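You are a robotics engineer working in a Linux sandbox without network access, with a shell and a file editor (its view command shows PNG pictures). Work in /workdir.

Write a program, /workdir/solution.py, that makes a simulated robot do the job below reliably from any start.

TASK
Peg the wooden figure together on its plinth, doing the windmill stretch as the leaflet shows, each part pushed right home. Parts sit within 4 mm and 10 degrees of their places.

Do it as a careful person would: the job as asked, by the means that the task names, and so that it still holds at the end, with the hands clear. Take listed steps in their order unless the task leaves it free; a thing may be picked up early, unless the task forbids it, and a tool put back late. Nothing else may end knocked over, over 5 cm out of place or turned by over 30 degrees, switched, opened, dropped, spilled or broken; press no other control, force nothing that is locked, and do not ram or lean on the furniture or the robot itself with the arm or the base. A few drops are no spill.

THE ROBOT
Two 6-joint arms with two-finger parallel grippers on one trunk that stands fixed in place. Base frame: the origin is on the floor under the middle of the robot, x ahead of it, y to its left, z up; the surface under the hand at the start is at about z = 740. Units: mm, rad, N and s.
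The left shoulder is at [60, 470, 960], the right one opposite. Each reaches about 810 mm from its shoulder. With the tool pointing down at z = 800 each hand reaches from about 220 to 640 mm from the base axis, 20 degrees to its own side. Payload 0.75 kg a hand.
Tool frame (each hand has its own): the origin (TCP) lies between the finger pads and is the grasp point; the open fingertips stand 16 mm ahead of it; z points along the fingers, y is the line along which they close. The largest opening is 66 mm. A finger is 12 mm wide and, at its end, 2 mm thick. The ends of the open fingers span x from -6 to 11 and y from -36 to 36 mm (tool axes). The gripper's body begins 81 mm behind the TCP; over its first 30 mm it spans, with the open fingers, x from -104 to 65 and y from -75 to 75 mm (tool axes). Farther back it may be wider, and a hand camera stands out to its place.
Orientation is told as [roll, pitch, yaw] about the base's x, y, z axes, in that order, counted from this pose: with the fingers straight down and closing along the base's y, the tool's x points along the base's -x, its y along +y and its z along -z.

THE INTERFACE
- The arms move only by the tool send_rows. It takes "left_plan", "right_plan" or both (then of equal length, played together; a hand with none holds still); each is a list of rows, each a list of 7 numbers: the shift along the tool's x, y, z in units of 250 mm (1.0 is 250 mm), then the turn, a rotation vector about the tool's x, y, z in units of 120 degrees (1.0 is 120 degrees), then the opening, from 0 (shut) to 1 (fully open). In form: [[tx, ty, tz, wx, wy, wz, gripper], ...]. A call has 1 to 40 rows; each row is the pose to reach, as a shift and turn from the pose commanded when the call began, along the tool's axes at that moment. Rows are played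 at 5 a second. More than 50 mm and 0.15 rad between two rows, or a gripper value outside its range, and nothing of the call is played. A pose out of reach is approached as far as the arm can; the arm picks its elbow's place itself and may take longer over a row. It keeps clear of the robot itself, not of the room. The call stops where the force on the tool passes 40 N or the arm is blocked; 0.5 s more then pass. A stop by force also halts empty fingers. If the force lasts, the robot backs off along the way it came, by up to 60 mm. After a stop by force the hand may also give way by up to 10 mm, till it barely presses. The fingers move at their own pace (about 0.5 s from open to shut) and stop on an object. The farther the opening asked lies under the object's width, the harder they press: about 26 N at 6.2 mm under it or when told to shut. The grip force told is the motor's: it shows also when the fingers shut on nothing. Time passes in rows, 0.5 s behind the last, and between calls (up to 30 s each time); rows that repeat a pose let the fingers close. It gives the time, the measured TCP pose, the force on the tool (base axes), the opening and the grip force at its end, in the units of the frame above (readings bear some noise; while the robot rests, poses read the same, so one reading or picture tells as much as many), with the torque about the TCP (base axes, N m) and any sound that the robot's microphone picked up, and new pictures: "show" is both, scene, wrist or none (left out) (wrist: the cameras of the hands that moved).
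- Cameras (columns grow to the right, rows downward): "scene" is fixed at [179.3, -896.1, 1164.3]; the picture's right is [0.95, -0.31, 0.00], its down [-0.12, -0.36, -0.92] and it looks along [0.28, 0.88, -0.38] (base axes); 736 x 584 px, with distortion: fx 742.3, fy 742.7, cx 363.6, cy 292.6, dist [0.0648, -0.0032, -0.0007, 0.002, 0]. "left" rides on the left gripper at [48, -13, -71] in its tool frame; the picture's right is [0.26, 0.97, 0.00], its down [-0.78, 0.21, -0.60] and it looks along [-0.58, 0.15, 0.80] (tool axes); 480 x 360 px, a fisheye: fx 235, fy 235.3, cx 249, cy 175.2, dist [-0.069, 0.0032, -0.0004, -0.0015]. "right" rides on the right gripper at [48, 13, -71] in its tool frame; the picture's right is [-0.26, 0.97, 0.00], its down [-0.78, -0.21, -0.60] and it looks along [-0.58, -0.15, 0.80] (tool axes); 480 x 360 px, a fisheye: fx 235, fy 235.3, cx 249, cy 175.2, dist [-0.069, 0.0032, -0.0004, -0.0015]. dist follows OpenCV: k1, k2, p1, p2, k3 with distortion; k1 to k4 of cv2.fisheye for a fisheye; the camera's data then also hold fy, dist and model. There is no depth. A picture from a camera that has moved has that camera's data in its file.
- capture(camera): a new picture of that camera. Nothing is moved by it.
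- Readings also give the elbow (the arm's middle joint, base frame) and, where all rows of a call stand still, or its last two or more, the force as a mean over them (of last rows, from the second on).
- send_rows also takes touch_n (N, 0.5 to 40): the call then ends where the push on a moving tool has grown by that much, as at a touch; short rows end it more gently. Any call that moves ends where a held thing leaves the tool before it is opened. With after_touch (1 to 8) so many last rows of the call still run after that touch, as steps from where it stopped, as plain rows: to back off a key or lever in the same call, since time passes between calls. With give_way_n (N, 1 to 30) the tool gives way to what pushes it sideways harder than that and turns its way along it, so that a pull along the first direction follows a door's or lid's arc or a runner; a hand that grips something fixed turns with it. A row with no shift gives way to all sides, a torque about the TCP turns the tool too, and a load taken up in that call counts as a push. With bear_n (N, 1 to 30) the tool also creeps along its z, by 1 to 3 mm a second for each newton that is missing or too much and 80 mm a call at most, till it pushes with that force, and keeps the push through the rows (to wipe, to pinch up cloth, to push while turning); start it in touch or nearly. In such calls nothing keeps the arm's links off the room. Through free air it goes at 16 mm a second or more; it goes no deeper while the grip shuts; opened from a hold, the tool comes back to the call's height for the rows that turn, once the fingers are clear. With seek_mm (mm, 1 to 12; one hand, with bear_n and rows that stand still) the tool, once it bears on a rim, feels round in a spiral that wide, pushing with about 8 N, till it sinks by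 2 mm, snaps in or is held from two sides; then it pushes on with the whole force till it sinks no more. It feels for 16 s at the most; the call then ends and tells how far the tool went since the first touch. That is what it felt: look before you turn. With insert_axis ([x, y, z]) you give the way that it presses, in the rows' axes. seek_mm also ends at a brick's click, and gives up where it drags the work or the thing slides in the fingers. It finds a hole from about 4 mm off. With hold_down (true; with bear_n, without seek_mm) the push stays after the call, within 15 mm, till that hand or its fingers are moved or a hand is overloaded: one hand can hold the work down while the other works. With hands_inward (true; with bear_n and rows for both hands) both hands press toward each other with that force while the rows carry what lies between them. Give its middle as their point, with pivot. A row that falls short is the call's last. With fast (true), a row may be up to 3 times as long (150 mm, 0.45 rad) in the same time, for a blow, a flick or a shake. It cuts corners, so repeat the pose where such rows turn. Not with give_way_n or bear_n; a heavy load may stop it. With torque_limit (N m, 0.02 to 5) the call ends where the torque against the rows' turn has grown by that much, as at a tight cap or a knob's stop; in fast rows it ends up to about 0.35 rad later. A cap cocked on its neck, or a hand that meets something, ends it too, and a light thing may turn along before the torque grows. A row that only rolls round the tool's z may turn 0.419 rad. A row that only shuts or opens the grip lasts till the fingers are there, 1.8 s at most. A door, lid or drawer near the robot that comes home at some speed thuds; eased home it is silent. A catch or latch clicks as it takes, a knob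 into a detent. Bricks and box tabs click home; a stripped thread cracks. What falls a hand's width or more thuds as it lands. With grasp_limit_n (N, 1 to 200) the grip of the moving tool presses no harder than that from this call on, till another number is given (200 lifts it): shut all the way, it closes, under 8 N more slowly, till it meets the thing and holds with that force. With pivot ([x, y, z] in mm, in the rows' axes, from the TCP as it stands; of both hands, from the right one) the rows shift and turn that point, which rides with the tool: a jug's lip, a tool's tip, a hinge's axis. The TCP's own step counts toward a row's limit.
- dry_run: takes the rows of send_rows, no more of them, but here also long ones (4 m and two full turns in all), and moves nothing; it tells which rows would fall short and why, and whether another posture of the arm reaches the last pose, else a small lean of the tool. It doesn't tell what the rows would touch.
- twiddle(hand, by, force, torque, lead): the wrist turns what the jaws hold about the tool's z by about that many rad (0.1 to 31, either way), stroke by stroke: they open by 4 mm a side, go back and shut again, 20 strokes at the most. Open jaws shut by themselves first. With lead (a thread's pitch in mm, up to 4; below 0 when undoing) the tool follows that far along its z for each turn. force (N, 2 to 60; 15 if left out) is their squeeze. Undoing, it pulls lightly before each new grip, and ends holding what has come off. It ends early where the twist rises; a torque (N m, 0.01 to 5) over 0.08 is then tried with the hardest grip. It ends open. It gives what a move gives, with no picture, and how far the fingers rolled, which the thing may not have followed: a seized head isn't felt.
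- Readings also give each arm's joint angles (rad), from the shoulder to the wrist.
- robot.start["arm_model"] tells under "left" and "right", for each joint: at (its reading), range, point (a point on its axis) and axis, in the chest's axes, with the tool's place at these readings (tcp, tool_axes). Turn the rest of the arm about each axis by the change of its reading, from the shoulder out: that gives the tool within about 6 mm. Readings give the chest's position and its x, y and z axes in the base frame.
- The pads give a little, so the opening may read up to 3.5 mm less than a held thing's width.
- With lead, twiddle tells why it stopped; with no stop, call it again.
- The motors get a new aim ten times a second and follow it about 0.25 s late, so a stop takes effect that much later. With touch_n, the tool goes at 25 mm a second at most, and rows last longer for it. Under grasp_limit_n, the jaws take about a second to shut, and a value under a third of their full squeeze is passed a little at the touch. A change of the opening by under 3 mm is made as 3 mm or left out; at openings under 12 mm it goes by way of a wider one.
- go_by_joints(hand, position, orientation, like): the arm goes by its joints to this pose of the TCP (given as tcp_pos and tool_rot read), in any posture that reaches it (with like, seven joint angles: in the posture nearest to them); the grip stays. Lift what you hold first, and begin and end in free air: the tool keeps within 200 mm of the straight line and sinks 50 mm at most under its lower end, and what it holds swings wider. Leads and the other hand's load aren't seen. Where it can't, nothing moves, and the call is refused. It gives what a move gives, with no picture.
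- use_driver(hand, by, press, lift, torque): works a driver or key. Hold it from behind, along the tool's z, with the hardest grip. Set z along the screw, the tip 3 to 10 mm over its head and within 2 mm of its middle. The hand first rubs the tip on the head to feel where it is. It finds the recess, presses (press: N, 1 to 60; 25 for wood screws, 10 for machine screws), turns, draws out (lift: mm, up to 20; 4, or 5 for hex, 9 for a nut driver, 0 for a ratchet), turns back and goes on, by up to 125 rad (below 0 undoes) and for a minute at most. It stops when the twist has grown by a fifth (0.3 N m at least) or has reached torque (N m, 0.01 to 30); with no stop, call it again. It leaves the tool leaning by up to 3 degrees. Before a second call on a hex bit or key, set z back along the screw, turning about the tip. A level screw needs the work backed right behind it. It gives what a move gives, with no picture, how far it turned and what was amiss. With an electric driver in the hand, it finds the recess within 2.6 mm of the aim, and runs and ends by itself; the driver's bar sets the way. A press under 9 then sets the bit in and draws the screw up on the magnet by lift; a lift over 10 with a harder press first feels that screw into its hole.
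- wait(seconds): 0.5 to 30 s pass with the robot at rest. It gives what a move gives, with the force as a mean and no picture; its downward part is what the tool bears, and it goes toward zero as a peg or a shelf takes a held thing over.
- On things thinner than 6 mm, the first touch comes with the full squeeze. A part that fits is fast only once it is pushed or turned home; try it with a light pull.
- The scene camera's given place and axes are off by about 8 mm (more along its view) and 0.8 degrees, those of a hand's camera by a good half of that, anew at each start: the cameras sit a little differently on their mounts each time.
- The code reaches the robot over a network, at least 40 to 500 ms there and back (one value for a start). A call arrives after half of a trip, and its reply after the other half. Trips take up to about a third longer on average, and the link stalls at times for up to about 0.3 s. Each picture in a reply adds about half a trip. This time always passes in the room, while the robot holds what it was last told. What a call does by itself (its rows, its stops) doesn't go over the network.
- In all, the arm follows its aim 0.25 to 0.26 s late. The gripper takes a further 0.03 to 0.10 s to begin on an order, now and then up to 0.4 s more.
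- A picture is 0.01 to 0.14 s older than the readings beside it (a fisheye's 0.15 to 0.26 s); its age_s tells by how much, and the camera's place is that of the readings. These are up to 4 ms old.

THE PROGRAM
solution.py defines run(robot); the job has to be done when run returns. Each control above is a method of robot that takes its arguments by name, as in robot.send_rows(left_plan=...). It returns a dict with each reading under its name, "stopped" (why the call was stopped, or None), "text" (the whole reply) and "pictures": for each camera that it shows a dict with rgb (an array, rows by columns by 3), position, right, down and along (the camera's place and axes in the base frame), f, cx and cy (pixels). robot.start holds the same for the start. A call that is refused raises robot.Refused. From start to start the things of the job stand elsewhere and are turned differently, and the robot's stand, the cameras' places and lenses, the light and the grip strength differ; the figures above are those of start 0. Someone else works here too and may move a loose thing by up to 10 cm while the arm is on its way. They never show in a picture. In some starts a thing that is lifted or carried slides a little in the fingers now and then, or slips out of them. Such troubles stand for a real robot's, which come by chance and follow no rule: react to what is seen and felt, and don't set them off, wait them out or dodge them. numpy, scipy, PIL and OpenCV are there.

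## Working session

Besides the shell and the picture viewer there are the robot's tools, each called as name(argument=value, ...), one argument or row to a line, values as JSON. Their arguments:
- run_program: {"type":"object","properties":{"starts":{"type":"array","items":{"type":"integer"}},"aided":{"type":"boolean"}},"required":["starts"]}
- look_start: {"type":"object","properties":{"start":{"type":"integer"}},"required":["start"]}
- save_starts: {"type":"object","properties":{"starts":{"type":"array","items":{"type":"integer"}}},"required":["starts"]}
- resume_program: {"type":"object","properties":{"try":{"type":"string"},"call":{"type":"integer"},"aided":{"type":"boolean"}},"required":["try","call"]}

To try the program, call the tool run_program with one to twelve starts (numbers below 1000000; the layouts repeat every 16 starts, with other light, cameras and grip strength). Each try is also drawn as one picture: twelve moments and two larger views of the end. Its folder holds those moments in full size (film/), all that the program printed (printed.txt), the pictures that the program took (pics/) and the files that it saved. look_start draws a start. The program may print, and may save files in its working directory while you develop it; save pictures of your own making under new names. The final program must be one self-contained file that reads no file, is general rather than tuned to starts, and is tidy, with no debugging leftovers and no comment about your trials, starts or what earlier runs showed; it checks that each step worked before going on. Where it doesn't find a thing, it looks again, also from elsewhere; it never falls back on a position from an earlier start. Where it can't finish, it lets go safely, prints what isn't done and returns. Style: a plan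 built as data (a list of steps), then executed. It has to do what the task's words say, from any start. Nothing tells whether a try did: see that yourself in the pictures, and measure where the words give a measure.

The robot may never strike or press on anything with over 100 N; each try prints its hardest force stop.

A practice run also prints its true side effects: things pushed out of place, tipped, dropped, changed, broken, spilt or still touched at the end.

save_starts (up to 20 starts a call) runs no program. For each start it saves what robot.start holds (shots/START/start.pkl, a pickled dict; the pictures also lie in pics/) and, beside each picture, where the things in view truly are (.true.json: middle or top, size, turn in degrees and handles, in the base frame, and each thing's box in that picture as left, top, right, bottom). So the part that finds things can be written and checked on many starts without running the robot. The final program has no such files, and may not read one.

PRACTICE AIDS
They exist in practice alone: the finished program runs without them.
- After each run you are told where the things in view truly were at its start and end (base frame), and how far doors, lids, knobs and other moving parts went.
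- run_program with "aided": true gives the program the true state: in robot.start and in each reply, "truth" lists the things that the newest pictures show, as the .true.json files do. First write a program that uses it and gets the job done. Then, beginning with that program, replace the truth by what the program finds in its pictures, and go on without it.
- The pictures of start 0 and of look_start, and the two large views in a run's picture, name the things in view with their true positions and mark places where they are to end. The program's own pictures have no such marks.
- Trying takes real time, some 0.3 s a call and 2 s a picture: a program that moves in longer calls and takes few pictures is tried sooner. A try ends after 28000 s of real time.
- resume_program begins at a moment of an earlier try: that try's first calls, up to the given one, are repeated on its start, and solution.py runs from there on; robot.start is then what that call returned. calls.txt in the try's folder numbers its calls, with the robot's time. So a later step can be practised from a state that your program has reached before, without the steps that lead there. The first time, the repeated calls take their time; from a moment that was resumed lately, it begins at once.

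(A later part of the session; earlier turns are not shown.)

```bash
cd /workdir; wc -l dev/*.py; cat dev/geom.py dev/kit.py
```

```text
   196 dev/arm.py
   113 dev/belief.py
  2338 dev/built.py
   223 dev/cam.py
    70 dev/exp1.py
   321 dev/find.py
   232 dev/geom.py
   405 dev/handle.py
   126 dev/harness.py
   193 dev/holds.py
   241 dev/job.py
    96 dev/kit.py
    78 dev/lib.py
   141 dev/room.py
    39 dev/tap.py
   177 dev/world.py
  4989 total
import copy

import cv2
import numpy as np
from scipy import ndimage
from scipy.sparse.csgraph import dijkstra
from scipy.spatial.distance import cdist
from scipy.spatial.transform import Rotation


# ---------------------------------------------------------------- frames

def unit(v):
    v = np.asarray(v, float)
    return v / np.maximum(np.linalg.norm(v, axis=-1, keepdims=True), 1e-12)


def turn(vector):
    return cv2.Rodrigues(np.asarray(vector, float))[0]


def turn_of(R):
    return Rotation.from_matrix(R[:3, :3]).as_rotvec()


def spun(angle, i, j):
    """The rotations by these angles that take axis i toward axis j."""
    R = np.zeros(np.shape(angle) + (3, 3))
    R[..., 3 - i - j, 3 - i - j] = 1
    R[..., i, i] = R[..., j, j] = np.cos(angle)
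    R[..., j, i], R[..., i, j] = np.sin(angle), -np.sin(angle)
    return R


def rot_x(angle):
    return spun(angle, 1, 2)


def rot_y(angle):
    return spun(angle, 2, 0)


def rot_z(angle):
    return spun(angle, 0, 1)


def frame(p=(0, 0, 0), R=np.eye(3)):
    T = np.zeros(np.broadcast_shapes(np.shape(p)[:-1], np.shape(R)[:-2]) + (4, 4))
    T[..., :3, :3], T[..., :3, 3], T[..., 3, 3] = R, p, 1
    return T


def inverse(T):
    return np.linalg.inv(T)


def carry(T, points):
    """The points, given in frame T, in outer axes; a stack of frames gives a stack of sets of points."""
    moved = np.asarray(points, float) @ np.swapaxes(T[..., :3, :3], -1, -2)
    return moved + (T[..., None, :3, 3] if moved.ndim > T.ndim - 1 else T[..., :3, 3])


def shifted(T, shift):
    return frame(T[..., :3, 3] + shift, T[..., :3, :3])


def nudged(T, step):
    """T shifted by step[:3] and turned about its own origin by step[3:], in outer axes."""
    return frame(T[..., :3, 3] + step[:3], turn(step[3:]) @ T[..., :3, :3])


def gap(T, S):
    """The step that nudges S into T."""
    return np.r_[T[:3, 3] - S[:3, 3], turn_of(T[:3, :3] @ S[:3, :3].T)]


def lever(arm):
    """Turns the nudge of a frame into the nudge of another that rides on it this far away."""
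    A = np.eye(6)
    A[:3, 3:] = np.cross(np.eye(3), arm).T
    return A


# ---------------------------------------------------------------- shapes

GREEN, WHITE, WOOD, BLACK, BLUE, NAVY, BROWN, HAIR = range(8)


def oval(a, b, power=2.0, at=(0, 0), count=32):
    t = np.arange(count) * 2 * np.pi / count
    c, s = np.cos(t), np.sin(t)
    r = (np.abs(c) ** power + np.abs(s) ** power) ** (-1 / power)
    return np.c_[at[0] + a * r * c, at[1] + b * r * s]


def oblong(a, b, at=(0, 0)):
    return np.array([[a, b], [-a, b], [-a, -b], [a, -b]], float) + at


class Loft:
    """A solid through flat outlines stacked along the z of its own frame."""

    def __init__(self, levels, outlines, colours, place=np.eye(4)):
        self.levels, self.outlines = np.array(levels, float), np.array(outlines, float)
        self.colours = np.broadcast_to(colours, len(levels) - 1)
        self.place = place


def lathe(profile, colours, place=np.eye(4), count=32):
    return Loft([z for z, _ in profile], [oval(r, r, count=count) for _, r in profile], colours, place)


def block(a, b, low, high, colour, at=(0, 0)):
    return Loft([low, high], [oblong(a, b, at)] * 2, colour)


def spread(a, b, spacing):
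    """Points along the segments a-b, and the segment that each belongs to."""
    n = np.maximum(1, np.round(np.linalg.norm(b - a, axis=1) / spacing)).astype(int)
    index = np.repeat(np.arange(len(a)), n)
    t = (np.arange(len(index)) - np.repeat(np.cumsum(n) - n, n) + 0.5) / n[index]
    return a[index] + (b - a)[index] * t[:, None], index


class Shape:
    """A union of lofts, as edge samples and a distance grid; a face seen at a lesser angle than grazing does not show."""

    def __init__(self, lofts, spacing=2.0, cell=1.0, grazing=0.0):
        self.lofts, self.cell, self.grazing = lofts, cell, grazing
        a, b, normals, colours = (np.concatenate(x) for x in zip(*map(self._edges, lofts)))
        self.points, index = spread(a, b, spacing)
        self.normals, self.colours, self.tangents = normals[index], colours[index], unit(b - a)[index]
        self.low, self.high = a.min(0), a.max(0)
        self.centre = (self.low + self.high) / 2
        self.radius = np.linalg.norm(a - self.centre, axis=1).max()
        self._grid = None

    @staticmethod
    def _edges(loft):
        m, k = loft.outlines.shape[:2]
        ring = np.dstack([loft.outlines, np.repeat(loft.levels[:, None], k, 1)])
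        after = np.roll(ring, -1, 1)
        side = unit(np.cross(after[1:] - ring[:-1], ring[1:] - after[:-1]))
        cap = np.tile([0, 0, 1.0], (1, k, 1))
        faces = np.concatenate([-cap, side, cap])
        paint = np.repeat(np.r_[loft.colours[0], loft.colours, loft.colours[-1]][:, None], k, 1)
        a = np.concatenate([ring, ring[:-1]]).reshape(-1, 3)
        b = np.concatenate([after, ring[1:]]).reshape(-1, 3)
        normals = np.stack([np.concatenate([faces[:-1], np.roll(side, 1, 1)]),
                            np.concatenate([faces[1:], side])], 2).reshape(-1, 2, 3)
        colours = np.stack([np.concatenate([paint[:-1], paint[1:-1]]),
                            np.concatenate([paint[1:], paint[1:-1]])], 2).reshape(-1, 2)
        return carry(loft.place, a), carry(loft.place, b), normals @ loft.place[:3, :3].T, colours

    def _build_grid(self):
        self.corner = self.low - 12 * self.cell
        size = np.ceil((self.high - self.low) / self.cell).astype(int) + 25
        solid = np.zeros(size, bool)
        cells = np.indices(size, np.float32).reshape(3, -1).T * self.cell + self.corner
        for loft in self.lofts:
            p = carry(inverse(loft.place), cells)
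            flat = loft.outlines.reshape(-1, 2)
            near = np.flatnonzero((p[:, 2] >= loft.levels[0]) & (p[:, 2] <= loft.levels[-1])
                                  & (p[:, :2] >= flat.min(0)).all(1) & (p[:, :2] <= flat.max(0)).all(1))
            p, inside = p[near], np.ones(len(near), bool)
            corners = loft.outlines.transpose(1, 2, 0)
            x0, y0 = (np.interp(p[:, 2], loft.levels, c) for c in corners[-1])
            for corner in corners:
                x1, y1 = (np.interp(p[:, 2], loft.levels, c) for c in corner)
                inside &= (x1 - x0) * (p[:, 1] - y0) >= (y1 - y0) * (p[:, 0] - x0)
                x0, y0 = x1, y1
            solid.flat[near[inside]] = True
        out, within = ndimage.distance_transform_edt(~solid), ndimage.distance_transform_edt(solid)
        self._grid = (np.where(solid, 0.5 - within, out - 0.5) * self.cell).astype(np.float32)

    def distance(self, points):
        """Signed distance of points (own frame) from the surface; rough when far outside."""
        if self._grid is None:
            self._build_grid()
        at = (points - self.corner) / self.cell
        held = np.clip(at, 0, np.array(self._grid.shape) - 1)
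        i = np.rint(held).astype(int)
        return self._grid[i[..., 0], i[..., 1], i[..., 2]] + np.linalg.norm(at - held, axis=-1) * self.cell * 0.7

    def specks(self, count):
        """About this many points spread over the visible surface, with their normals and colours."""
        normals = unit(self.normals.sum(1))
        bare = np.flatnonzero((self.distance(self.points + 2.5 * normals) > 0.5) & (self.colours[:, 0] == self.colours[:, 1]))
        chosen, far = [], np.full(len(bare), np.inf)
        for _ in range(count):
            chosen.append(bare[np.argmax(far)])
            far = np.minimum(far, np.linalg.norm(self.points[bare] - self.points[chosen[-1]], axis=1))
        return self.points[chosen], normals[chosen], self.colours[chosen, 0]

    def hides(self, points, eye, depth=0.4):
        """Which points (own frame) this shape hides from the eye."""
        ray = eye - points
        length = np.linalg.norm(ray, axis=1)
        ray = ray / length[:, None]
        with np.errstate(divide='ignore', invalid='ignore'):
            t0, t1 = (self.low - points) / ray, (self.high - points) / ray
        enter = np.maximum(np.nanmax(np.minimum(t0, t1), 1), 1.5 * self.cell)
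        leave = np.minimum(np.nanmin(np.maximum(t0, t1), 1), length)
        hidden = np.zeros(len(points), bool)
        live = np.flatnonzero(enter < leave)
        t = enter[live]
        while len(live):
            d = self.distance(points[live] + ray[live] * t[:, None])
            hit = d < -depth * self.cell
            hidden[live[hit]] = True
            t = t + np.maximum(d, 1.5 * self.cell)
            go_on = ~hit & (t < leave[live])
            live, t = live[go_on], t[go_on]
        return hidden

    def outline(self, eye):
        """Edge samples that show as an outline or a change of colour from the eye (own frame).

        Gives their indices, the way across each edge, and the colours behind and beyond it (-1: anything).
        """
        ray = unit(eye - self.points)
        facing = np.einsum('nij,nj->ni', self.normals, ray) - self.grazing
        rim = facing[:, 0] * facing[:, 1] < 0
        seam = (facing > 0.12 - self.grazing).all(1) & (self.colours[:, 0] != self.colours[:, 1])
        i = np.flatnonzero(rim | seam)
        facing, normals, rim = facing[i], self.normals[i], rim[i]
        across = unit(np.cross(self.tangents[i], ray[i]))
        outward = np.einsum('nij,ni->nj', normals, np.abs(facing[:, ::-1]))
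        onward = np.cross(normals[:, 1], self.tangents[i])
        across *= np.sign(np.einsum('ni,ni->n', across, np.where(rim[:, None], outward, onward)))[:, None]
        behind = np.where(rim & (facing[:, 1] > 0), self.colours[i, 1], self.colours[i, 0])
        return i, across, behind, np.where(rim, -1, self.colours[i, 1])
from cam import *

# ---------------------------------------------------------------- the kit and the hands, as shapes

# A part's frame lies in the mouth of its hole (between the two of the hip block), with z up the hole.
PEG_LENGTH, NECK_LENGTH = 11, 19
NECK = frame([-26.8, 0, 56.3], rot_y(np.radians(-80)))
BOARD_THICKNESS = 9
BOARD_MIDDLE, BOARD_HALF = np.array([25, 0]), np.array([170, 300])
STUBS = [(15, 260), (15, -250), (5, -150), (-75, 150), (-75, -250), (-85, 245), (-90, -150),
         (140, 265), (150, -255), (50, 175), (140, -112), (140, -178)]
ALONG_X = frame(R=np.array([[0, 0, 1], [1, 0, 0], [0, 1, 0.0]]))


def peg(z, at=(0, 0)):
    return lathe([(z, 3.9), (z + 10.1, 3.9), (z + 10.9, 3.1)], WOOD, frame([*at, 0]), 16)


def limb(levels, radii, colours):
    return lathe(list(zip(levels, radii)), colours)


def board_lofts():
    slab = Loft([-BOARD_THICKNESS, -0.8, 0], [oblong(*BOARD_HALF, BOARD_MIDDLE)] * 3, [BROWN, GREEN])
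    post = lathe([(0, 8.7), (60.5, 8.7)], WOOD, frame([150, 175, 0]), 16)
    stubs = [(*at, 0) for at in STUBS] + [(150, 175, 60.5)]
    return [slab, post] + [lathe([(0, 3.3), (6.4, 3.3)], WOOD, frame(at), 12) for at in stubs]


def plinth_lofts():
    squares = [block(3.9, 3.9, 18, 29, WOOD, (55, y)) for y in (33, -33)]
    return [block(95, 75, 0, 15.3, BROWN), block(85, 65, 15.3, 18.1, BLACK), peg(18, (-45, 0))] + squares


def shoe_lofts():
    sole, ankle = oval(31.1, 15, 2.7, (-14, 0)), oval(12.2, 11.5, 2.7, (0.5, 0))
    return [Loft([0, 4.2, 12.6, 24], [sole, sole, sole, ankle], [WHITE, BLUE, BLUE]), peg(24)]


def hip_lofts():
    halves = [(21.9, 53.9), (22.1, 54.9), (22.6, 55.5), (22.9, 54.6), (21.4, 50.7), (20.1, 44.3)]
    return [Loft([0, 4, 12, 22, 30, 34.3], [oval(a, b, 3.2, count=48) for a, b in halves], BLACK), peg(34)]


def trunk_lofts():
    def body(sections, power):
        outlines = [oval(half, (top - low) / 2, power, (0, (top + low) / 2), 48) for _, half, low, top in sections]
        return Loft([section[0] for section in sections], outlines, NAVY, ALONG_X)

    chest = body([(-22.8, 11.8, 44.2, 71.6), (-15.8, 23.3, 20.5, 93.5), (-13.8, 24.9, 18.8, 94), (10, 26.7, 18.6, 97.7),
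                  (30.2, 28.7, 24.6, 95.6), (51.1, 32.2, 30.9, 93.5), (73.5, 41, 40.1, 94.5)], 3.2)
    seat = body([(73.5, 40.8, 60.4, 92.5), (85, 41.1, 60.8, 90.7), (99, 41.3, 60.8, 87.9), (110.4, 38.2, 60.8, 84.4),
                 (117.5, 36, 60.8, 80.9), (124.7, 26, 60.8, 69)], 4.6)
    return [chest, seat, limb([0, 20, 87, 106.3], [15.4, 17.4, 18.3, 16], NAVY), peg(106),
            lathe([(-8, 9), (-0.6, 9)], WOOD, NECK, 16), lathe([(-0.6, 3.9), (18.2, 3.9), (19, 3.1)], WOOD, NECK, 16)]


def finger_lofts(side):
    sections = [(-70, -18.8, 17.3, 9.5, 24.8), (-52, -23.3, 22.8, 6.8, 27.6), (-48, -25.3, 26.5, 6.5, 27.3),
                (-43, -25.1, 26.3, 6.6, 26.1), (-38, -22.6, 24.8, 5.9, 24.7), (-33, -20.6, 20.9, 5.3, 23),
                (-25, -17.2, 16.6, 4.3, 21.2), (-10, -12.2, 13.5, 2.9, 14.8), (3, -7.2, 11, 1.5, 8.7),
                (16, -1.6, 8.8, -0.4, 2.1)]
    outlines = [oblong((x1 - x0) / 2, (y1 - y0) / 2, ((x0 + x1) / 2, side * (y0 + y1) / 2))
                for _, x0, x1, y0, y1 in sections]
    return [Loft([section[0] for section in sections], outlines, BLACK)]


SHAPES = {
    'board': Shape(board_lofts(), 4, 3, 0.12),
    'plinth': Shape(plinth_lofts(), 2, 1.5),
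    'shoe': Shape(shoe_lofts()),
    'shin': Shape([limb([0, 12, 28, 44, 56, 66.2], [10.3, 10.4, 13, 15.6, 14.5, 13.4], WOOD), peg(66)]),
    'thigh': Shape([limb([0, 12, 26, 42, 58, 70.2], [13.9, 15.2, 17, 19.1, 20.3, 20.2], BLACK), peg(70)]),
    'hip block': Shape(hip_lofts()),
    'pegged arm': Shape([limb([0, 4, 12, 20, 28, 34, 46, 58, 68, 78, 88, 100, 114, 126, 134.3],
                              [13.1, 14.2, 14, 12.2, 8.7, 8, 9.3, 11, 11.1, 9.7, 10.2, 11.7, 12.8, 12.4, 12.3],
                              WOOD), peg(134)]),
    'trunk': Shape(trunk_lofts(), 2, 1.5),
    'wristband arm': Shape([limb([0, 10, 24, 38, 50, 62, 76, 86.6, 92.6, 95, 101, 107, 114, 121, 126, 128],
                                 [11.9, 12.4, 12.6, 11.1, 9.6, 11, 10, 8.8, 8, 7.6, 9.5, 11.8, 11.3, 9.7, 6.5, 3.6],
                                 [WOOD] * 7 + [BLACK] + [WOOD] * 7)]),
    'head': Shape([limb([0, 4, 10, 16, 24, 28, 34, 40, 45, 52, 57, 60, 62],
                        [7.7, 13.7, 18.1, 20.5, 21.3, 20.8, 19.5, 16.7, 12.1, 10.2, 9.9, 7.8, 4.1],
                        [WOOD] * 4 + [HAIR] * 8)]),
    'finger +': Shape(finger_lofts(1)),
    'finger -': Shape(finger_lofts(-1)),
}
ROUND = {'shin', 'thigh', 'pegged arm', 'wristband arm', 'head'}
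MASSES = {'trunk': 0.27}
HOLES = {kind: np.array({'hip block': [(0, 33, 0), (0, -33, 0)], 'trunk': [(0, 0, 0), (100, 0, 60)]}.get(kind, [(0, 0, 0)]))
         for kind in SHAPES}


def mouth_of(kind):
    """Where such a part meets its pegs, in its own frame."""
    return HOLES[kind].mean(0)
```

```bash
cd /workdir; cat dev/holds.py
```

```text
from room import *

# ---------------------------------------------------------------- ways to hold the parts

UP = np.array([0, 0, 1.0])
DOWN = np.diag([-1.0, 1, -1])
PAD, TIP = np.array([2, 0, 5]), np.array([3.6, 0, 12])
BACK, RISE = 50, 32


class Hold:
    """Where the tool stands in a part's frame, how wide the part is there, and how ill it suits pegging."""

    def __init__(self, at, width, tilt, cost, heading=0, flip=False, pad=PAD):
        R = rot_z(np.radians(heading)) @ rot_y(-np.radians(tilt)) @ DOWN @ rot_z(np.pi * flip)
        self.tool, self.width, self.cost = frame(at - R @ pad, R), width, cost
        self.opening = min(FULL_OPENING, width + 18)
        self.tilt, self.flip, self.at = tilt, flip, at
        self.risk = 2 * flip + 4 * np.isinf(cost)


def holds_at(at, width, tilts, best, extra=0, heading=0):
    return [Hold(at, width, tilt, extra + abs(tilt - best) / 12 + 3 * flip, heading, flip)
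            for tilt in tilts for flip in (False, True)]


def holds_by_peg(height, headings=(0,), tilts=(10, 30, 45, 60)):
    """Holds with the fingertips on the peg that a part has on top: good for carrying only."""
    return [Hold((0, 0, height + 8.2), 8, tilt, np.inf, heading, pad=TIP) for tilt in tilts for heading in headings]


def holds_of_trunk():
    """The trunk widens toward its weight, so the fingertips' leading corners go as far along it as they open."""
    return [Hold((33, 0, 50), 64.7, tilt, abs(tilt - 30) / 12 + 3 * flip, 0, flip, np.array([8.8 if flip else -1.6, 0, 16]))
            for tilt in (15, 25, 35, 45, 55) for flip in (False, True)]


HOLDS = {
    'shoe': holds_at((-2, 0, 16.5), 29, range(-45, 46, 15), 35) + holds_by_peg(24, range(0, 360, 20)),
    'shin': holds_at((0, 0, 46), 31, range(0, 121, 15), 45) + holds_by_peg(66),
    'thigh': holds_at((0, 0, 48), 40, range(0, 121, 15), 45) + holds_by_peg(70),
    'hip block': holds_at((0, 0, 19), 46, range(0, 51, 10), 30, heading=90) + holds_by_peg(34, range(0, 180, 20)),
    'pegged arm': holds_at((0, 0, 66), 22, range(45, 106, 15), 60) + holds_at((0, 0, 114), 26, range(15, 76, 15), 60, 3),
    'trunk': holds_of_trunk(),
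    'wristband arm': holds_at((0, 0, 62), 22, range(45, 106, 15), 60),
    'head': holds_at((0, 0, 26), 42, range(0, 106, 15), 30),
}
# Holds that only serve to turn over a part that has fallen.
AROUND = range(0, 360, 15)
RIGHTING_HOLDS = {kind: list(holds) for kind, holds in HOLDS.items()}
RIGHTING_HOLDS['shoe'] += holds_at((-2, 0, 12), 29, range(60, 301, 20), 0) + holds_by_peg(24, AROUND, (75, 90, 105, 120))
RIGHTING_HOLDS['hip block'] += (holds_at((0, 0, 15), 46, range(60, 181, 15), 0, heading=90)
                                + holds_by_peg(34, AROUND[:12], (75, 90, 105)))
RIGHTING_HOLDS['trunk'] += holds_by_peg(106, AROUND, (30, 50, 70, 90)) + [
    Hold((0, 0, 8), 33, tilt, np.inf, heading, pad=TIP) for tilt in (120, 140, 160, 180) for heading in AROUND[::2]]
RESTS = {kind: frame([0, 0, 7.45], rot_y(np.radians(28.85))) if kind == 'trunk' else np.eye(4) for kind in HOLDS}
SPINS = {kind: frame(R=rot_z(np.arange(count) * 2 * np.pi / count))
         for kind in HOLDS for count in [36 if kind in ROUND else 2 if kind == 'hip block' else 1]}


def reach_costs(arm, kind, tools, way, lenient=False):
    """The postures for coming, holding and lifting at each of these tool frames, and how awkward they are."""
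    shifts = [np.zeros(3), -tools[..., :3, 2] * BACK, way * RISE]
    q = arm.joints_for(np.stack([shifted(tools, shift) for shift in shifts], -3))
    margin = joint_margin(q).min(-1)
    costs = (20 * np.maximum(0, 0.3 - margin) + 0.5 * np.abs(q[..., 0, 3]) + 0.2 * np.abs(q[..., 0, 5])
             + 10 * overload(q[..., 2, :], kind))
    return q, np.where((margin > -0.08 * lenient) & (np.ptp(q, axis=-2).max(-1) < 0.8), costs, np.inf)


def stance(world, things, arm, kind, tools, opening, way, lenient=False):
    """The cost and the index of the best of these tool frames for taking or leaving a part among the things."""
    q, costs = reach_costs(arm, kind, tools, way, lenient)
    best, least = (np.inf, None), -3 if lenient else 2
    for i in np.argsort(costs):
        if costs[i] >= best[0]:
            break
        points, radii = arm.balls(np.concatenate([q[i], (q[i, :1] + q[i, 1:]) / 2]), opening)
        palm, fingers = radii > 0, points[:, radii == 0]
        room = room_for(world, things, points[:, palm], radii[palm]).min() - 3
        if room > least and room_for(world, things, fingers, 0).min() > least:
            room = min(room, room_for(world, things, fingers + 7 * UP, 0).min() + 3)
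            best = min(best, (costs[i] + 10 * (max(0, 15 - room) / 12) ** 2, i), key=lambda found: found[0])
    return best


def free_rests(world, things, kind, rest):
    """Poses in which such a part can rest like this on the board among the things, and how hemmed in it is there."""
    rest = shifted(rest, -carry(rest, SHAPES[kind].centre) * (1, 1, 0))
    turns = np.radians(np.arange(0, 360 / len(SPINS[kind]) if rest[2, 2] > 0.99 else 360, 20))
    spots = np.stack(np.meshgrid(np.arange(-125, 180, 20), np.arange(-280, 281, 20), 0), -1).reshape(-1, 1, 3)
    places = (frame(spots, rot_z(turns)) @ rest).reshape(-1, 4, 4)
    foot = thinned(SKINS[kind][carry(rest, SKINS[kind])[:, 2] < 9], 8)
    low = carry(places, foot)[..., :2]
    inside = (BOARD_HALF - np.abs(low - BOARD_MIDDLE)).min((1, 2)) > 5
    off_stubs = SHAPES[kind].distance(carry(inverse(places), np.c_[STUBS, np.full(len(STUBS), 5)])).min(1) > 10
    poses = world.board.pose @ places[inside & off_stubs]
    room = room_from(things, carry(poses, thinned(SKINS[kind], 14) + 12 * UP), 0)
    room = np.minimum(room, room_from([thing for thing in things if thing is not world.board], carry(poses, foot), 0))
    return poses[room > 8], np.maximum(0, 16 - room[room > 8]) / 3


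def falling_risk(world, things, points, radius):
    """How likely a part of this size that tips over at each of these points is to hit something or leave the board."""
    edge = (BOARD_HALF - np.abs(carry(inverse(world.board.pose), points)[:, :2] - BOARD_MIDDLE)).min(1)
    others = np.concatenate([carry(thing.pose, thinned(SKINS[thing.kind], 20)) for thing in things if thing is not world.board])
    return np.maximum(0, 40 + radius - np.minimum(edge, cdist(points[:, :2], others[:, :2]).min(1))) / 5


class Leg:
    """One carry: this arm takes the part by this hold to its seat if final, and else to the rest or any free spot."""

    def __init__(self, part, arm, hold, spin, rest=None, final=False):
        self.part, self.arm, self.hold, self.spin, self.rest, self.final = part, arm, hold, spin, rest, final


def plan_hold(world, part, things, holds, rate):
    """The best way to take the part where it is, by one of these holds as rate() prices them, if there is one."""
    best, spins = (np.inf, None), SPINS[part.kind]
    for hold in sorted(holds, key=rate):
        for arm in world.arms.values():
            extra = rate(hold) + 6 * world.failed_grips.count((arm, hold))
            if extra < best[0]:
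                tools, way = part.pose @ spins @ hold.tool, UP * (part.carrier is world.board)
                cost, i = stance(world, things, arm, part.kind, tools, hold.opening, way)
                if cost + extra < best[0]:
                    best = cost + extra, Leg(part, arm, hold, spins[i])
    return best[1]


def plan_righting(world, part, things):
    """A way to take a fallen part so that the hand can turn it as nearly upright as may be, if there is one."""
    def rate(hold):
        return 8 * max(0.9, np.arccos(-(RESTS[part.kind] @ hold.tool)[2, 2])) + hold.risk / 2

    return plan_hold(world, part, things, RIGHTING_HOLDS[part.kind], rate)


def plan_carry(world, part, seat, now, later=None, avoid=()):
    """The cost and the legs of the best way to bring the part to its seat.

    It is taken from among the things of now. With later, it is first put by, away from the points to avoid,
    to be fetched from among those things.
    """
    grips = [(arm, hold) for arm in world.arms.values() for hold in HOLDS[part.kind]]
    around = now if later is None else now + [thing for thing in later if thing not in now]
    rests, hemmed = free_rests(world, around, part.kind, RESTS[part.kind])
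    poses = np.concatenate([[part.pose, seat], rests])
    ways = np.array([UP, seat[:3, 2]] + [UP] * len(rests))
    spins = SPINS[part.kind]
    costs = np.array([reach_costs(arm, part.kind, poses[:, None] @ spins @ hold.tool, ways[:, None])[1].min(1)
                      for arm, hold in grips])
    extras = np.zeros_like(costs) + [[hold.risk / 2] for _, hold in grips]
    extras[:, 0] += [6 * world.failed_grips.count(grip) for grip in grips]
    extras[:, 1] += [hold.cost for _, hold in grips]
    extras[:, 2:] += 5 + hemmed + np.maximum(0, 150 - cdist(rests[:, :3, 3], np.reshape(avoid, (-1, 3)))).sum(1) / 3
    chosen = {}
    for _ in range(1500):
        total, path = cheapest(costs + extras, later is not None)
        if np.isinf(total):
            break
        unchecked = [edge for edge in path[:1] + path[::-1] if edge not in chosen]
        if not unchecked:
            return total, [Leg(part, *grips[grip], spins[chosen[grip, start]], poses[end], end == 1)
                           for (grip, start), (_, end) in zip(path[::2], path[1::2])]
        for grip, at in unchecked:
            arm, hold = grips[grip]
            things = now if at == 0 else around if at > 1 else later or now
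            tools = poses[at] @ spins @ hold.tool
            costs[grip, at], chosen[grip, at] = stance(world, things, arm, part.kind, tools, hold.opening, ways[at])
            if np.isinf(costs[grip, at]):
                break
    return np.inf, []


def cheapest(costs, by_a_rest):
    """The best path of (grip, pose) pairs from pose 0 to pose 1, through up to two of the other poses."""
    taken, history, best = costs[:, 0], [], (np.inf, [])
    for legs in range(1, 4 if costs.shape[1] > 2 else 2):
        if legs > 1:
            left = taken[:, None] + costs[:, 2:]
            again = left.min(0) + costs[:, 2:]
            history.append((left, again))
            taken = again.min(1)
        grip = np.argmin(taken + costs[:, 1])
        total, path = taken[grip] + costs[grip, 1], [(grip, 1)]
        for left, again in reversed(history):
            rest = np.argmin(again[grip])
            path = [(np.argmin(left[:, rest]), rest + 2), (grip, rest + 2)] + path
            grip = path[0][0]
        if total < best[0] and (legs > 1 or not by_a_rest):
            best = total, [(grip, 0)] + path
    return best
```

```bash
cd /workdir; cat dev/handle.py
```

```text
from find import *

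# ---------------------------------------------------------------- taking and setting down


def watch(world, part, *cameras):
    """Looks at the part, and seeks it close by if it is not where it was believed to be; tells whether it was seen."""
    views = world.look(*cameras)
    share, count = world.seen(part)
    if share > 0.4 or count <= 10:
        return True
    pose, found = refit(world, views, part, [part.pose])
    if found < max(0.33, share + 0.1):
        return share > 0.25
    world.belief.retract()
    part.put(part.carrier, pose, doubt(2, 0.04))
    world.absorb(views)
    return True


def expect(world, part, *cameras):
    if not watch(world, part, *cameras):
        if part.carrier is world.board:
            world.things.remove(part)
        raise Trouble(f'the {part.kind} is not where it should be')


def steer(world, arm, part, goal, within, tries):
    """Goes to the tool frame that goal() gives, looking and correcting till it is this near."""
    for attempt in range(tries):
        middle = part.middle
        if attempt:
            world.inch(arm, goal(), 0.035)
        else:
            world.glide(arm, goal(), 8)
        expect(world, part, arm.hand)
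        if np.linalg.norm(part.middle - middle) > 6:
            raise Trouble(f'the {part.kind} gave way to the hand')
        shift, angle = stride(arm.pose, goal())
        if shift + 30 * angle < within:
            break


def grasp(world, leg):
    arm, hold, part = leg.arm, leg.hold, leg.part

    def tool(back):
        return part.pose @ leg.spin @ hold.tool @ frame([0, 0, -back])

    park(world, world.other(arm))
    arm.opening_asked = hold.opening
    planned = tool(BACK)
    travel(world, arm, arm.joints_for(planned))
    part.loosen(doubt([1.5, 1.5, 0.3], [0.01, 0.01, 0.04]))
    expect(world, part, arm.hand)
    shift, angle = stride(planned, tool(BACK))
    if shift + 50 * angle > 15:
        raise Trouble(f'the {part.kind} lies otherwise than it seemed')
    steer(world, arm, part, lambda: tool(22), 3.5, 3)
    steer(world, arm, part, lambda: tool(0), 1.8, 4)
    world.set_fingers(arm, 0)
    world.set_fingers(arm, 0)
    if not (-1.6 if hold.width > 60 else -5) < arm.opening - hold.width < 4:
        raise Trouble(f'the fingers missed the {part.kind}')
    arm.held, arm.taken_from = part, part.carrier
    part.put(arm, part.pose, doubt(2, 0.04))
    expect(world, part, arm.hand)


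def lift(world, arm, way=UP):
    """Draws the held part straight off what it stands on."""
    start = arm.pose
    for far in (3, 7, 12):
        world.inch(arm, shifted(start, far * way))
    arm.taken_from = None
    world.inch(arm, shifted(start, RISE * way), np.inf if overload(arm.q, arm.held.kind) else 0)


def take(world, leg):
    """Grasps the part and lifts it till it hangs free, also if it swings in the fingers."""
    arm, part = leg.arm, leg.part
    grasp(world, leg)
    lift(world, arm)
    for _ in range(7):
        part.loosen(doubt(1.5, 0.04))
        watch(world, part, arm.hand)
        if carry(part.pose, SKINS[part.kind])[:, 2].min() > world.board.pose[2, 3] + 10:
            break
        world.glide(arm, shifted(arm.pose, 20 * UP), 6)


def holding(part, pose):
    """The tool frame that puts the held part in this pose."""
    return pose @ inverse(part.place)


def mouth_from(part, pose):
    """Where the part's mouth is, counted from where it would be in this pose."""
    return carry(part.pose - pose, mouth_of(part.kind))


def bring_over(world, arm, goal, way):
    """Carries the held part over the pose that goal() gives, turned about its hole as suits the arm; gives that turn."""
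    part, spins = arm.held, SPINS[arm.held.kind]
    _, best = stance(world, standing(world), arm, part.kind, holding(part, goal() @ spins), arm.opening + 12, way, lenient=True)
    if best is None:
        raise Trouble(f'the {part.kind} lies badly in the hand')
    travel(world, arm, arm.joints_for(holding(part, shifted(goal(), way * (RISE + 6)) @ spins[best])))
    part.loosen(doubt(2, 0.05))
    watch(world, part, arm.hand, 'scene')
    return spins[best]


def hover(world, arm, pose, within):
    """Inches the held part to the pose till the readings put it there."""
    for _ in range(4):
        miss = mouth_from(arm.held, pose)
        if np.linalg.norm(miss * (1, 1, 0.4)) < within and stride(arm.held.pose, pose)[1] < 0.04:
            break
        world.inch(arm, holding(arm.held, pose))


def line_up(world, arm, goal, height, within):
    """Brings the held part to this height over the pose that goal() gives; tells whether it was seen there.

    The shoulder is set first, well above, to the angle that it should have where the part touches down.
    """
    part = arm.held

    def tool(above):
        return holding(part, shifted(goal(), (height + above) * UP))

    for attempt in range(6):
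        askew = stride(arm.pose_at(arm.joints_near(tool(-3), arm.q[1])), tool(-3))[1] > 0.012 * (1 + attempt ** 2 / 4)
        if askew:
            world.move(arm, [arm.joints_near(tool(8), world.line(arm, tool(-3))[-1, 1])], 6)
        else:
            hover(world, arm, shifted(goal(), (height + 1.5) * UP), 2 * within)
        before = mouth_from(part, goal())
        part.loosen(doubt(0.4, 0.008))
        seen = watch(world, part, arm.hand, 'scene')
        if not askew and np.linalg.norm(mouth_from(part, goal()) - before) < 2 * within:
            break
    hover(world, arm, shifted(goal(), height * UP), within)
    return seen


def lower(world, arm, pose, heights):
    """Inches the held part down to these heights over the pose, till something stops it; gives the height reached."""
    for height in heights:
        lead = world.inch(arm, holding(arm.held, shifted(pose, height * UP)))
        reached = mouth_from(arm.held, pose)[2]
        if reached > height + 2.3:
            arm.slack = lead
            break
    return reached


def let_go(world, arm, carrier, pose, deviations):
    """Opens the hand and draws it off; the part is left about at this pose."""
    part, wide = arm.held, arm.opening > 60
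    world.set_fingers(arm, arm.opening + 16)
    part.put(carrier, pose, deviations)
    arm.held = arm.taken_from = None
    if wide:
        # The fingers barely clear the trunk, and the figure would follow the least sideways drag.
        narrower = shifted(arm.pose, -5 * pose[:3, 0])
        world.inch(arm, shifted(narrower, 3 * UP))
        world.inch(arm, shifted(narrower, 12 * UP))
        world.glide(arm, shifted(narrower, BACK * UP), 6)
    else:
        world.glide(arm, arm.pose @ frame([0, 0, -BACK]))
    return part


def set_down(world, arm, pose):
    place = inverse(world.board.pose) @ pose
    place = place @ bring_over(world, arm, lambda: world.board.pose @ place, UP)
    line_up(world, arm, lambda: world.board.pose @ place, 6, 1.5)
    lower(world, arm, world.board.pose @ place, (2, -1, -3))
    place[:2, 3] = (inverse(world.board.pose) @ arm.held.pose)[:2, 3]
    part = let_go(world, arm, world.board, world.board.pose @ place, STANDING if place[2, 2] > 0.99 else doubt(2, 0.04))
    expect(world, part, arm.hand)


def put_away(world, arm):
    """Sets the held part down on a free spot: as it should stand, or as nearly so as the hand can, to tip over by itself."""
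    part, things = arm.held, standing(world)
    pointing = holding(part, RESTS[part.kind])[:3, 2]
    for angle in np.arange(0, np.arccos(-pointing[2]) + 0.3, 0.3):
        rest = frame(R=turn(angle * unit(np.cross(UP, pointing)))) @ RESTS[part.kind]
        rests, hemmed = free_rests(world, things, part.kind, shifted(rest, -carry(rest, part.shape.points)[:, 2].min() * UP))
        if angle:
            hemmed += falling_risk(world, things, carry(rests, part.shape.centre), part.shape.radius)
        tools = holding(part, rests[:, None] @ SPINS[part.kind])
        costs = reach_costs(arm, part.kind, tools, UP)[1].min(1, initial=np.inf) + hemmed
        for i in np.argsort(costs)[:min(200, np.isfinite(costs).sum())]:
            if stance(world, things, arm, part.kind, tools[i], arm.opening + 16, UP)[0] < 12:
                return set_down(world, arm, rests[i])
    raise Trouble(f'there is no place for the {part.kind}')


def clear_hand(world, arm):
    """Empties the hand and takes it aside."""
    part = arm.held
    if part is not None:
        world.set_fingers(arm, 0)
        if arm.opening < EMPTY:
            world.things.remove(part)
            arm.held = arm.taken_from = None
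        elif arm.taken_from is not None:
            let_go(world, arm, arm.taken_from, part.pose, doubt(2, 0.04))
        else:
            if room_from(standing(world), carry(part.pose, SKINS[part.kind]), 0) < 8:
                on_neck = part.kind == 'head' and part.middle[2] > world.board.pose[2, 3] + 150
                lift(world, arm, part.pose[:3, 2] if on_neck else UP)
            put_away(world, arm)
    if arm.opening_asked == 0:
        world.set_fingers(arm, arm.opening + 24)
    if room_of(world, arm, arm.q[None])[0] < 15:
        back_off(world, arm)
    park(world, arm)


def let_down(world, arm):
    """The last resort: lowers what the hand holds till it touches something, and leaves it there."""
    depth = carry(arm.held.pose, SKINS[arm.held.kind])[:, 2].min() - world.board.pose[2, 3] + 20
    world.send(arm, arm.rows(arm.q, world.line(arm, shifted(arm.pose, -min(depth, 380) * UP))), touch_n=8)
    let_go(world, arm, world.board, arm.held.pose, doubt(5, 0.1))


def back_off(world, arm):
    """Draws the empty hand out of a tight place, straight back if that is clear."""
    ways = unit([-arm.pose[:3, 2], UP - arm.pose[:3, 2], UP])
    postures = arm.joints_for(shifted(arm.pose, ways[:, None] * np.linspace(8, BACK, 4)[:, None]))
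    rooms = [room_of(world, arm, q).mean() if joint_margin(q).min() > -0.1 else -np.inf for q in postures]
    best = np.argmax(np.array(rooms) + (4, 2, 0))
    if np.isfinite(rooms[best]):
        world.move(arm, postures[best], 8)
        world.look(arm.hand, 'scene')


# ---------------------------------------------------------------- pegging


def nearest_spin(kind, pose, seat):
    """The seat, turned about its peg as such a part in this pose is, as far as it may be turned."""
    seats = seat @ SPINS[kind]
    return seats[np.argmax((seats[:, :3, :3] * pose[:3, :3]).sum((1, 2)))]


def off_seat(kind, pose, seat):
    """How far the holes of such a part stand proud of their pegs' feet, how far aside, and by how many radians it leans."""
    place = inverse(nearest_spin(kind, pose, seat)) @ pose
    shifts = carry(place, HOLES[kind]) - HOLES[kind]
    return shifts[:, 2].max(), np.linalg.norm(shifts[:, :2], axis=1).max(), np.linalg.norm(place[:2, 2])


def is_home(kind, pose, seat):
    proud, aside, lean = off_seat(kind, pose, seat)
    return abs(proud) < 3 and aside < 3.5 and lean < 0.11


def next_aim(misses):
    """Where a peg most likely stands, counted from where it is seen, after the hole has missed it at these points."""
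    spots = np.mgrid[-3:3.1:0.25, -3:3.1:0.25].reshape(2, -1).T

    def catches(points):
        return 0.85 * np.exp(-(cdist(np.reshape(points, (-1, 2)), spots) / 1.1) ** 4)

    odds = np.exp(-np.square(spots).sum(1) / 2.5) * np.prod(1 - catches(misses), 0)
    return np.r_[spots[np.argmax(catches(spots) @ odds)], 0]


def push_home(world, arm, seat, aim=0):
    """Lowers the held part along its peg, presses it down and eases off; tells whether it is home."""
    part = arm.held
    lower(world, arm, shifted(seat(), aim), (3, 0, -1.5))
    eased = arm.q + arm.slack
    world.follow(arm, eased + np.array([0, 2, 4, 4, 4, 0, 0])[:, None] * arm.strain(-UP))
    part.loosen(doubt(1.5, 0.04))
    world.plinth.loosen(doubt([0.3, 0.3, 0], [0, 0, 0.002]))
    expect(world, part, arm.hand, 'scene')
    proud, aside, _ = off_seat(part.kind, part.pose, seat())
    return proud < 4 and aside < 5


def draw_up(world, arm, seat):
    """Draws the held part up till it is clear of its peg."""
    part = arm.held
    start, proud = part.pose, min(PEG_LENGTH, mouth_from(part, seat())[2])
    for far in np.arange(PEG_LENGTH + 4 - proud, 0, -5)[::-1]:
        world.inch(arm, holding(part, shifted(start, far * UP)))
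    arm.taken_from = None


def fit_upright(world, arm, seat):
    """Feels for the upright peg with light touches, and pushes the held part home on it."""
    part, misses = arm.held, []
    for _ in range(12):
        aim = next_aim(misses)
        if not line_up(world, arm, lambda: shifted(seat(), aim), PEG_LENGTH + 2.5, 0.5):
            raise Trouble(f'the {part.kind} is not to be seen in the hand')
        entered = lower(world, arm, shifted(seat(), aim), [PEG_LENGTH - 5]) < PEG_LENGTH - 2.3
        misses.append(mouth_from(part, seat())[:2])
        if entered and push_home(world, arm, seat, aim):
            return
        draw_up(world, arm, seat)
    raise Trouble(f'the {part.kind} does not go on')


def watch_neck(world, arm):
    """Looks at the held head and at the figure, which sways at the least push; gives the frame of its neck."""
    arm.held.loosen(doubt(0.3, 0.015))
    for part in world.figure():
        if part.kind != 'shoe':
            part.loosen(doubt([2, 1, 0.3], 0.006 if part.kind in ('trunk', 'wristband arm') else 0.02))
    expect(world, arm.held, arm.hand, 'scene')
    return next(part.pose @ NECK for part in world.figure() if part.kind == 'trunk')


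def face_neck(world, arm, seat):
    """Brings the hole of the held head exactly before the neck."""
    head = arm.held
    world.glide(arm, holding(head, seat() @ frame([0, 0, NECK_LENGTH + 8])), 6)
    for _ in range(7):
        neck = watch_neck(world, arm)
        proud, aside, _ = off_seat('head', head.pose, neck)
        if aside < 0.7 and proud < NECK_LENGTH + 5.5:
            break
        world.inch(arm, holding(head, frame(carry(neck, [0, 0, NECK_LENGTH + 3]), seat()[:3, :3])), 0.06, 40)


def slide_along(world, arm, seat, end):
    """Slides the held head along the neck till it is this far from home; tells whether it got there.

    Where it binds, the figure gives way; the head is then eased round about till the figure springs back.
    """
    head, neck, binds = arm.held, watch_neck(world, arm), 0
    proud = off_seat('head', head.pose, neck)[0]
    way, line = np.sign(end - proud), (inverse(seat()) @ neck)[:2, 3] * (proud > NECK_LENGTH)
    for _ in range(22):
        easing = rot_z(2.4 * binds - 2.4)[:2, :2] @ (inverse(seat()[:3, :3]) @ UP)[:2] * min(binds, 1 + binds / 12)
        depth = way * min(way * off_seat('head', head.pose, seat())[0] + 4, way * proud + 7, way * end + 2)
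        world.inch(arm, holding(head, seat() @ frame([*(line + easing), depth])), 0.06, 40)
        neck = watch_neck(world, arm)
        before, proud = proud, off_seat('head', head.pose, neck)[0]
        if way * (end - proud) < 0.6 or (way * (end - proud) < 1.6 and binds > 1):
            return True
        binds = binds + 1 if way * (proud - before) < 1 else 0
    return False


def draw_off_neck(world, arm, seat):
    slide_along(world, arm, seat, NECK_LENGTH + 3)
    arm.taken_from = None


def fit_head(world, arm, seat):
    for _ in range(3):
        face_neck(world, arm, seat)
        if slide_along(world, arm, seat, 0):
            return
        draw_off_neck(world, arm, seat)
    raise Trouble('the head does not go on')


def leave_home(world, arm, seat):
    """Lets the part go on its seat and looks at it."""
    part = let_go(world, arm, world.plinth, seat(), doubt(2, 0.03))
    expect(world, part, arm.hand, 'scene')
    if is_home(part.kind, part.pose, seat()):
        part.put(world.plinth, seat(), doubt(0.3, 0.004) * (1 + 3 * (part.kind == 'head')))


def peg_on(world, arm, place):
    """Pegs the held part at this place on the plinth."""
    def seat():
        return world.plinth.pose @ place

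    place = place @ bring_over(world, arm, seat, seat()[:3, 2])
    if follow_plinth(world):
        place = place @ bring_over(world, arm, seat, seat()[:3, 2])
    (fit_head if arm.held.kind == 'head' else fit_upright)(world, arm, seat)
    leave_home(world, arm, seat)


def reseat(world, leg, place, bare):
    """Takes hold of a built part that leans or stands proud, and brings it home with all that it is pegged to."""
    def seat():
        return world.plinth.pose @ place

    arm, part = leg.arm, leg.part
    grasp(world, leg)
    place = inverse(world.plinth.pose) @ nearest_spin(part.kind, part.pose, seat())
    if part.kind == 'head':
        home, draw_off = slide_along(world, arm, seat, 0), draw_off_neck
    else:
        world.glide(arm, holding(part, shifted(seat(), max(0, mouth_from(part, seat())[2]) * UP)), 3)
        home, draw_off = push_home(world, arm, seat), draw_up
    if home or not bare:
        leave_home(world, arm, seat)
    else:
        draw_off(world, arm, seat)
        peg_on(world, arm, place)
```

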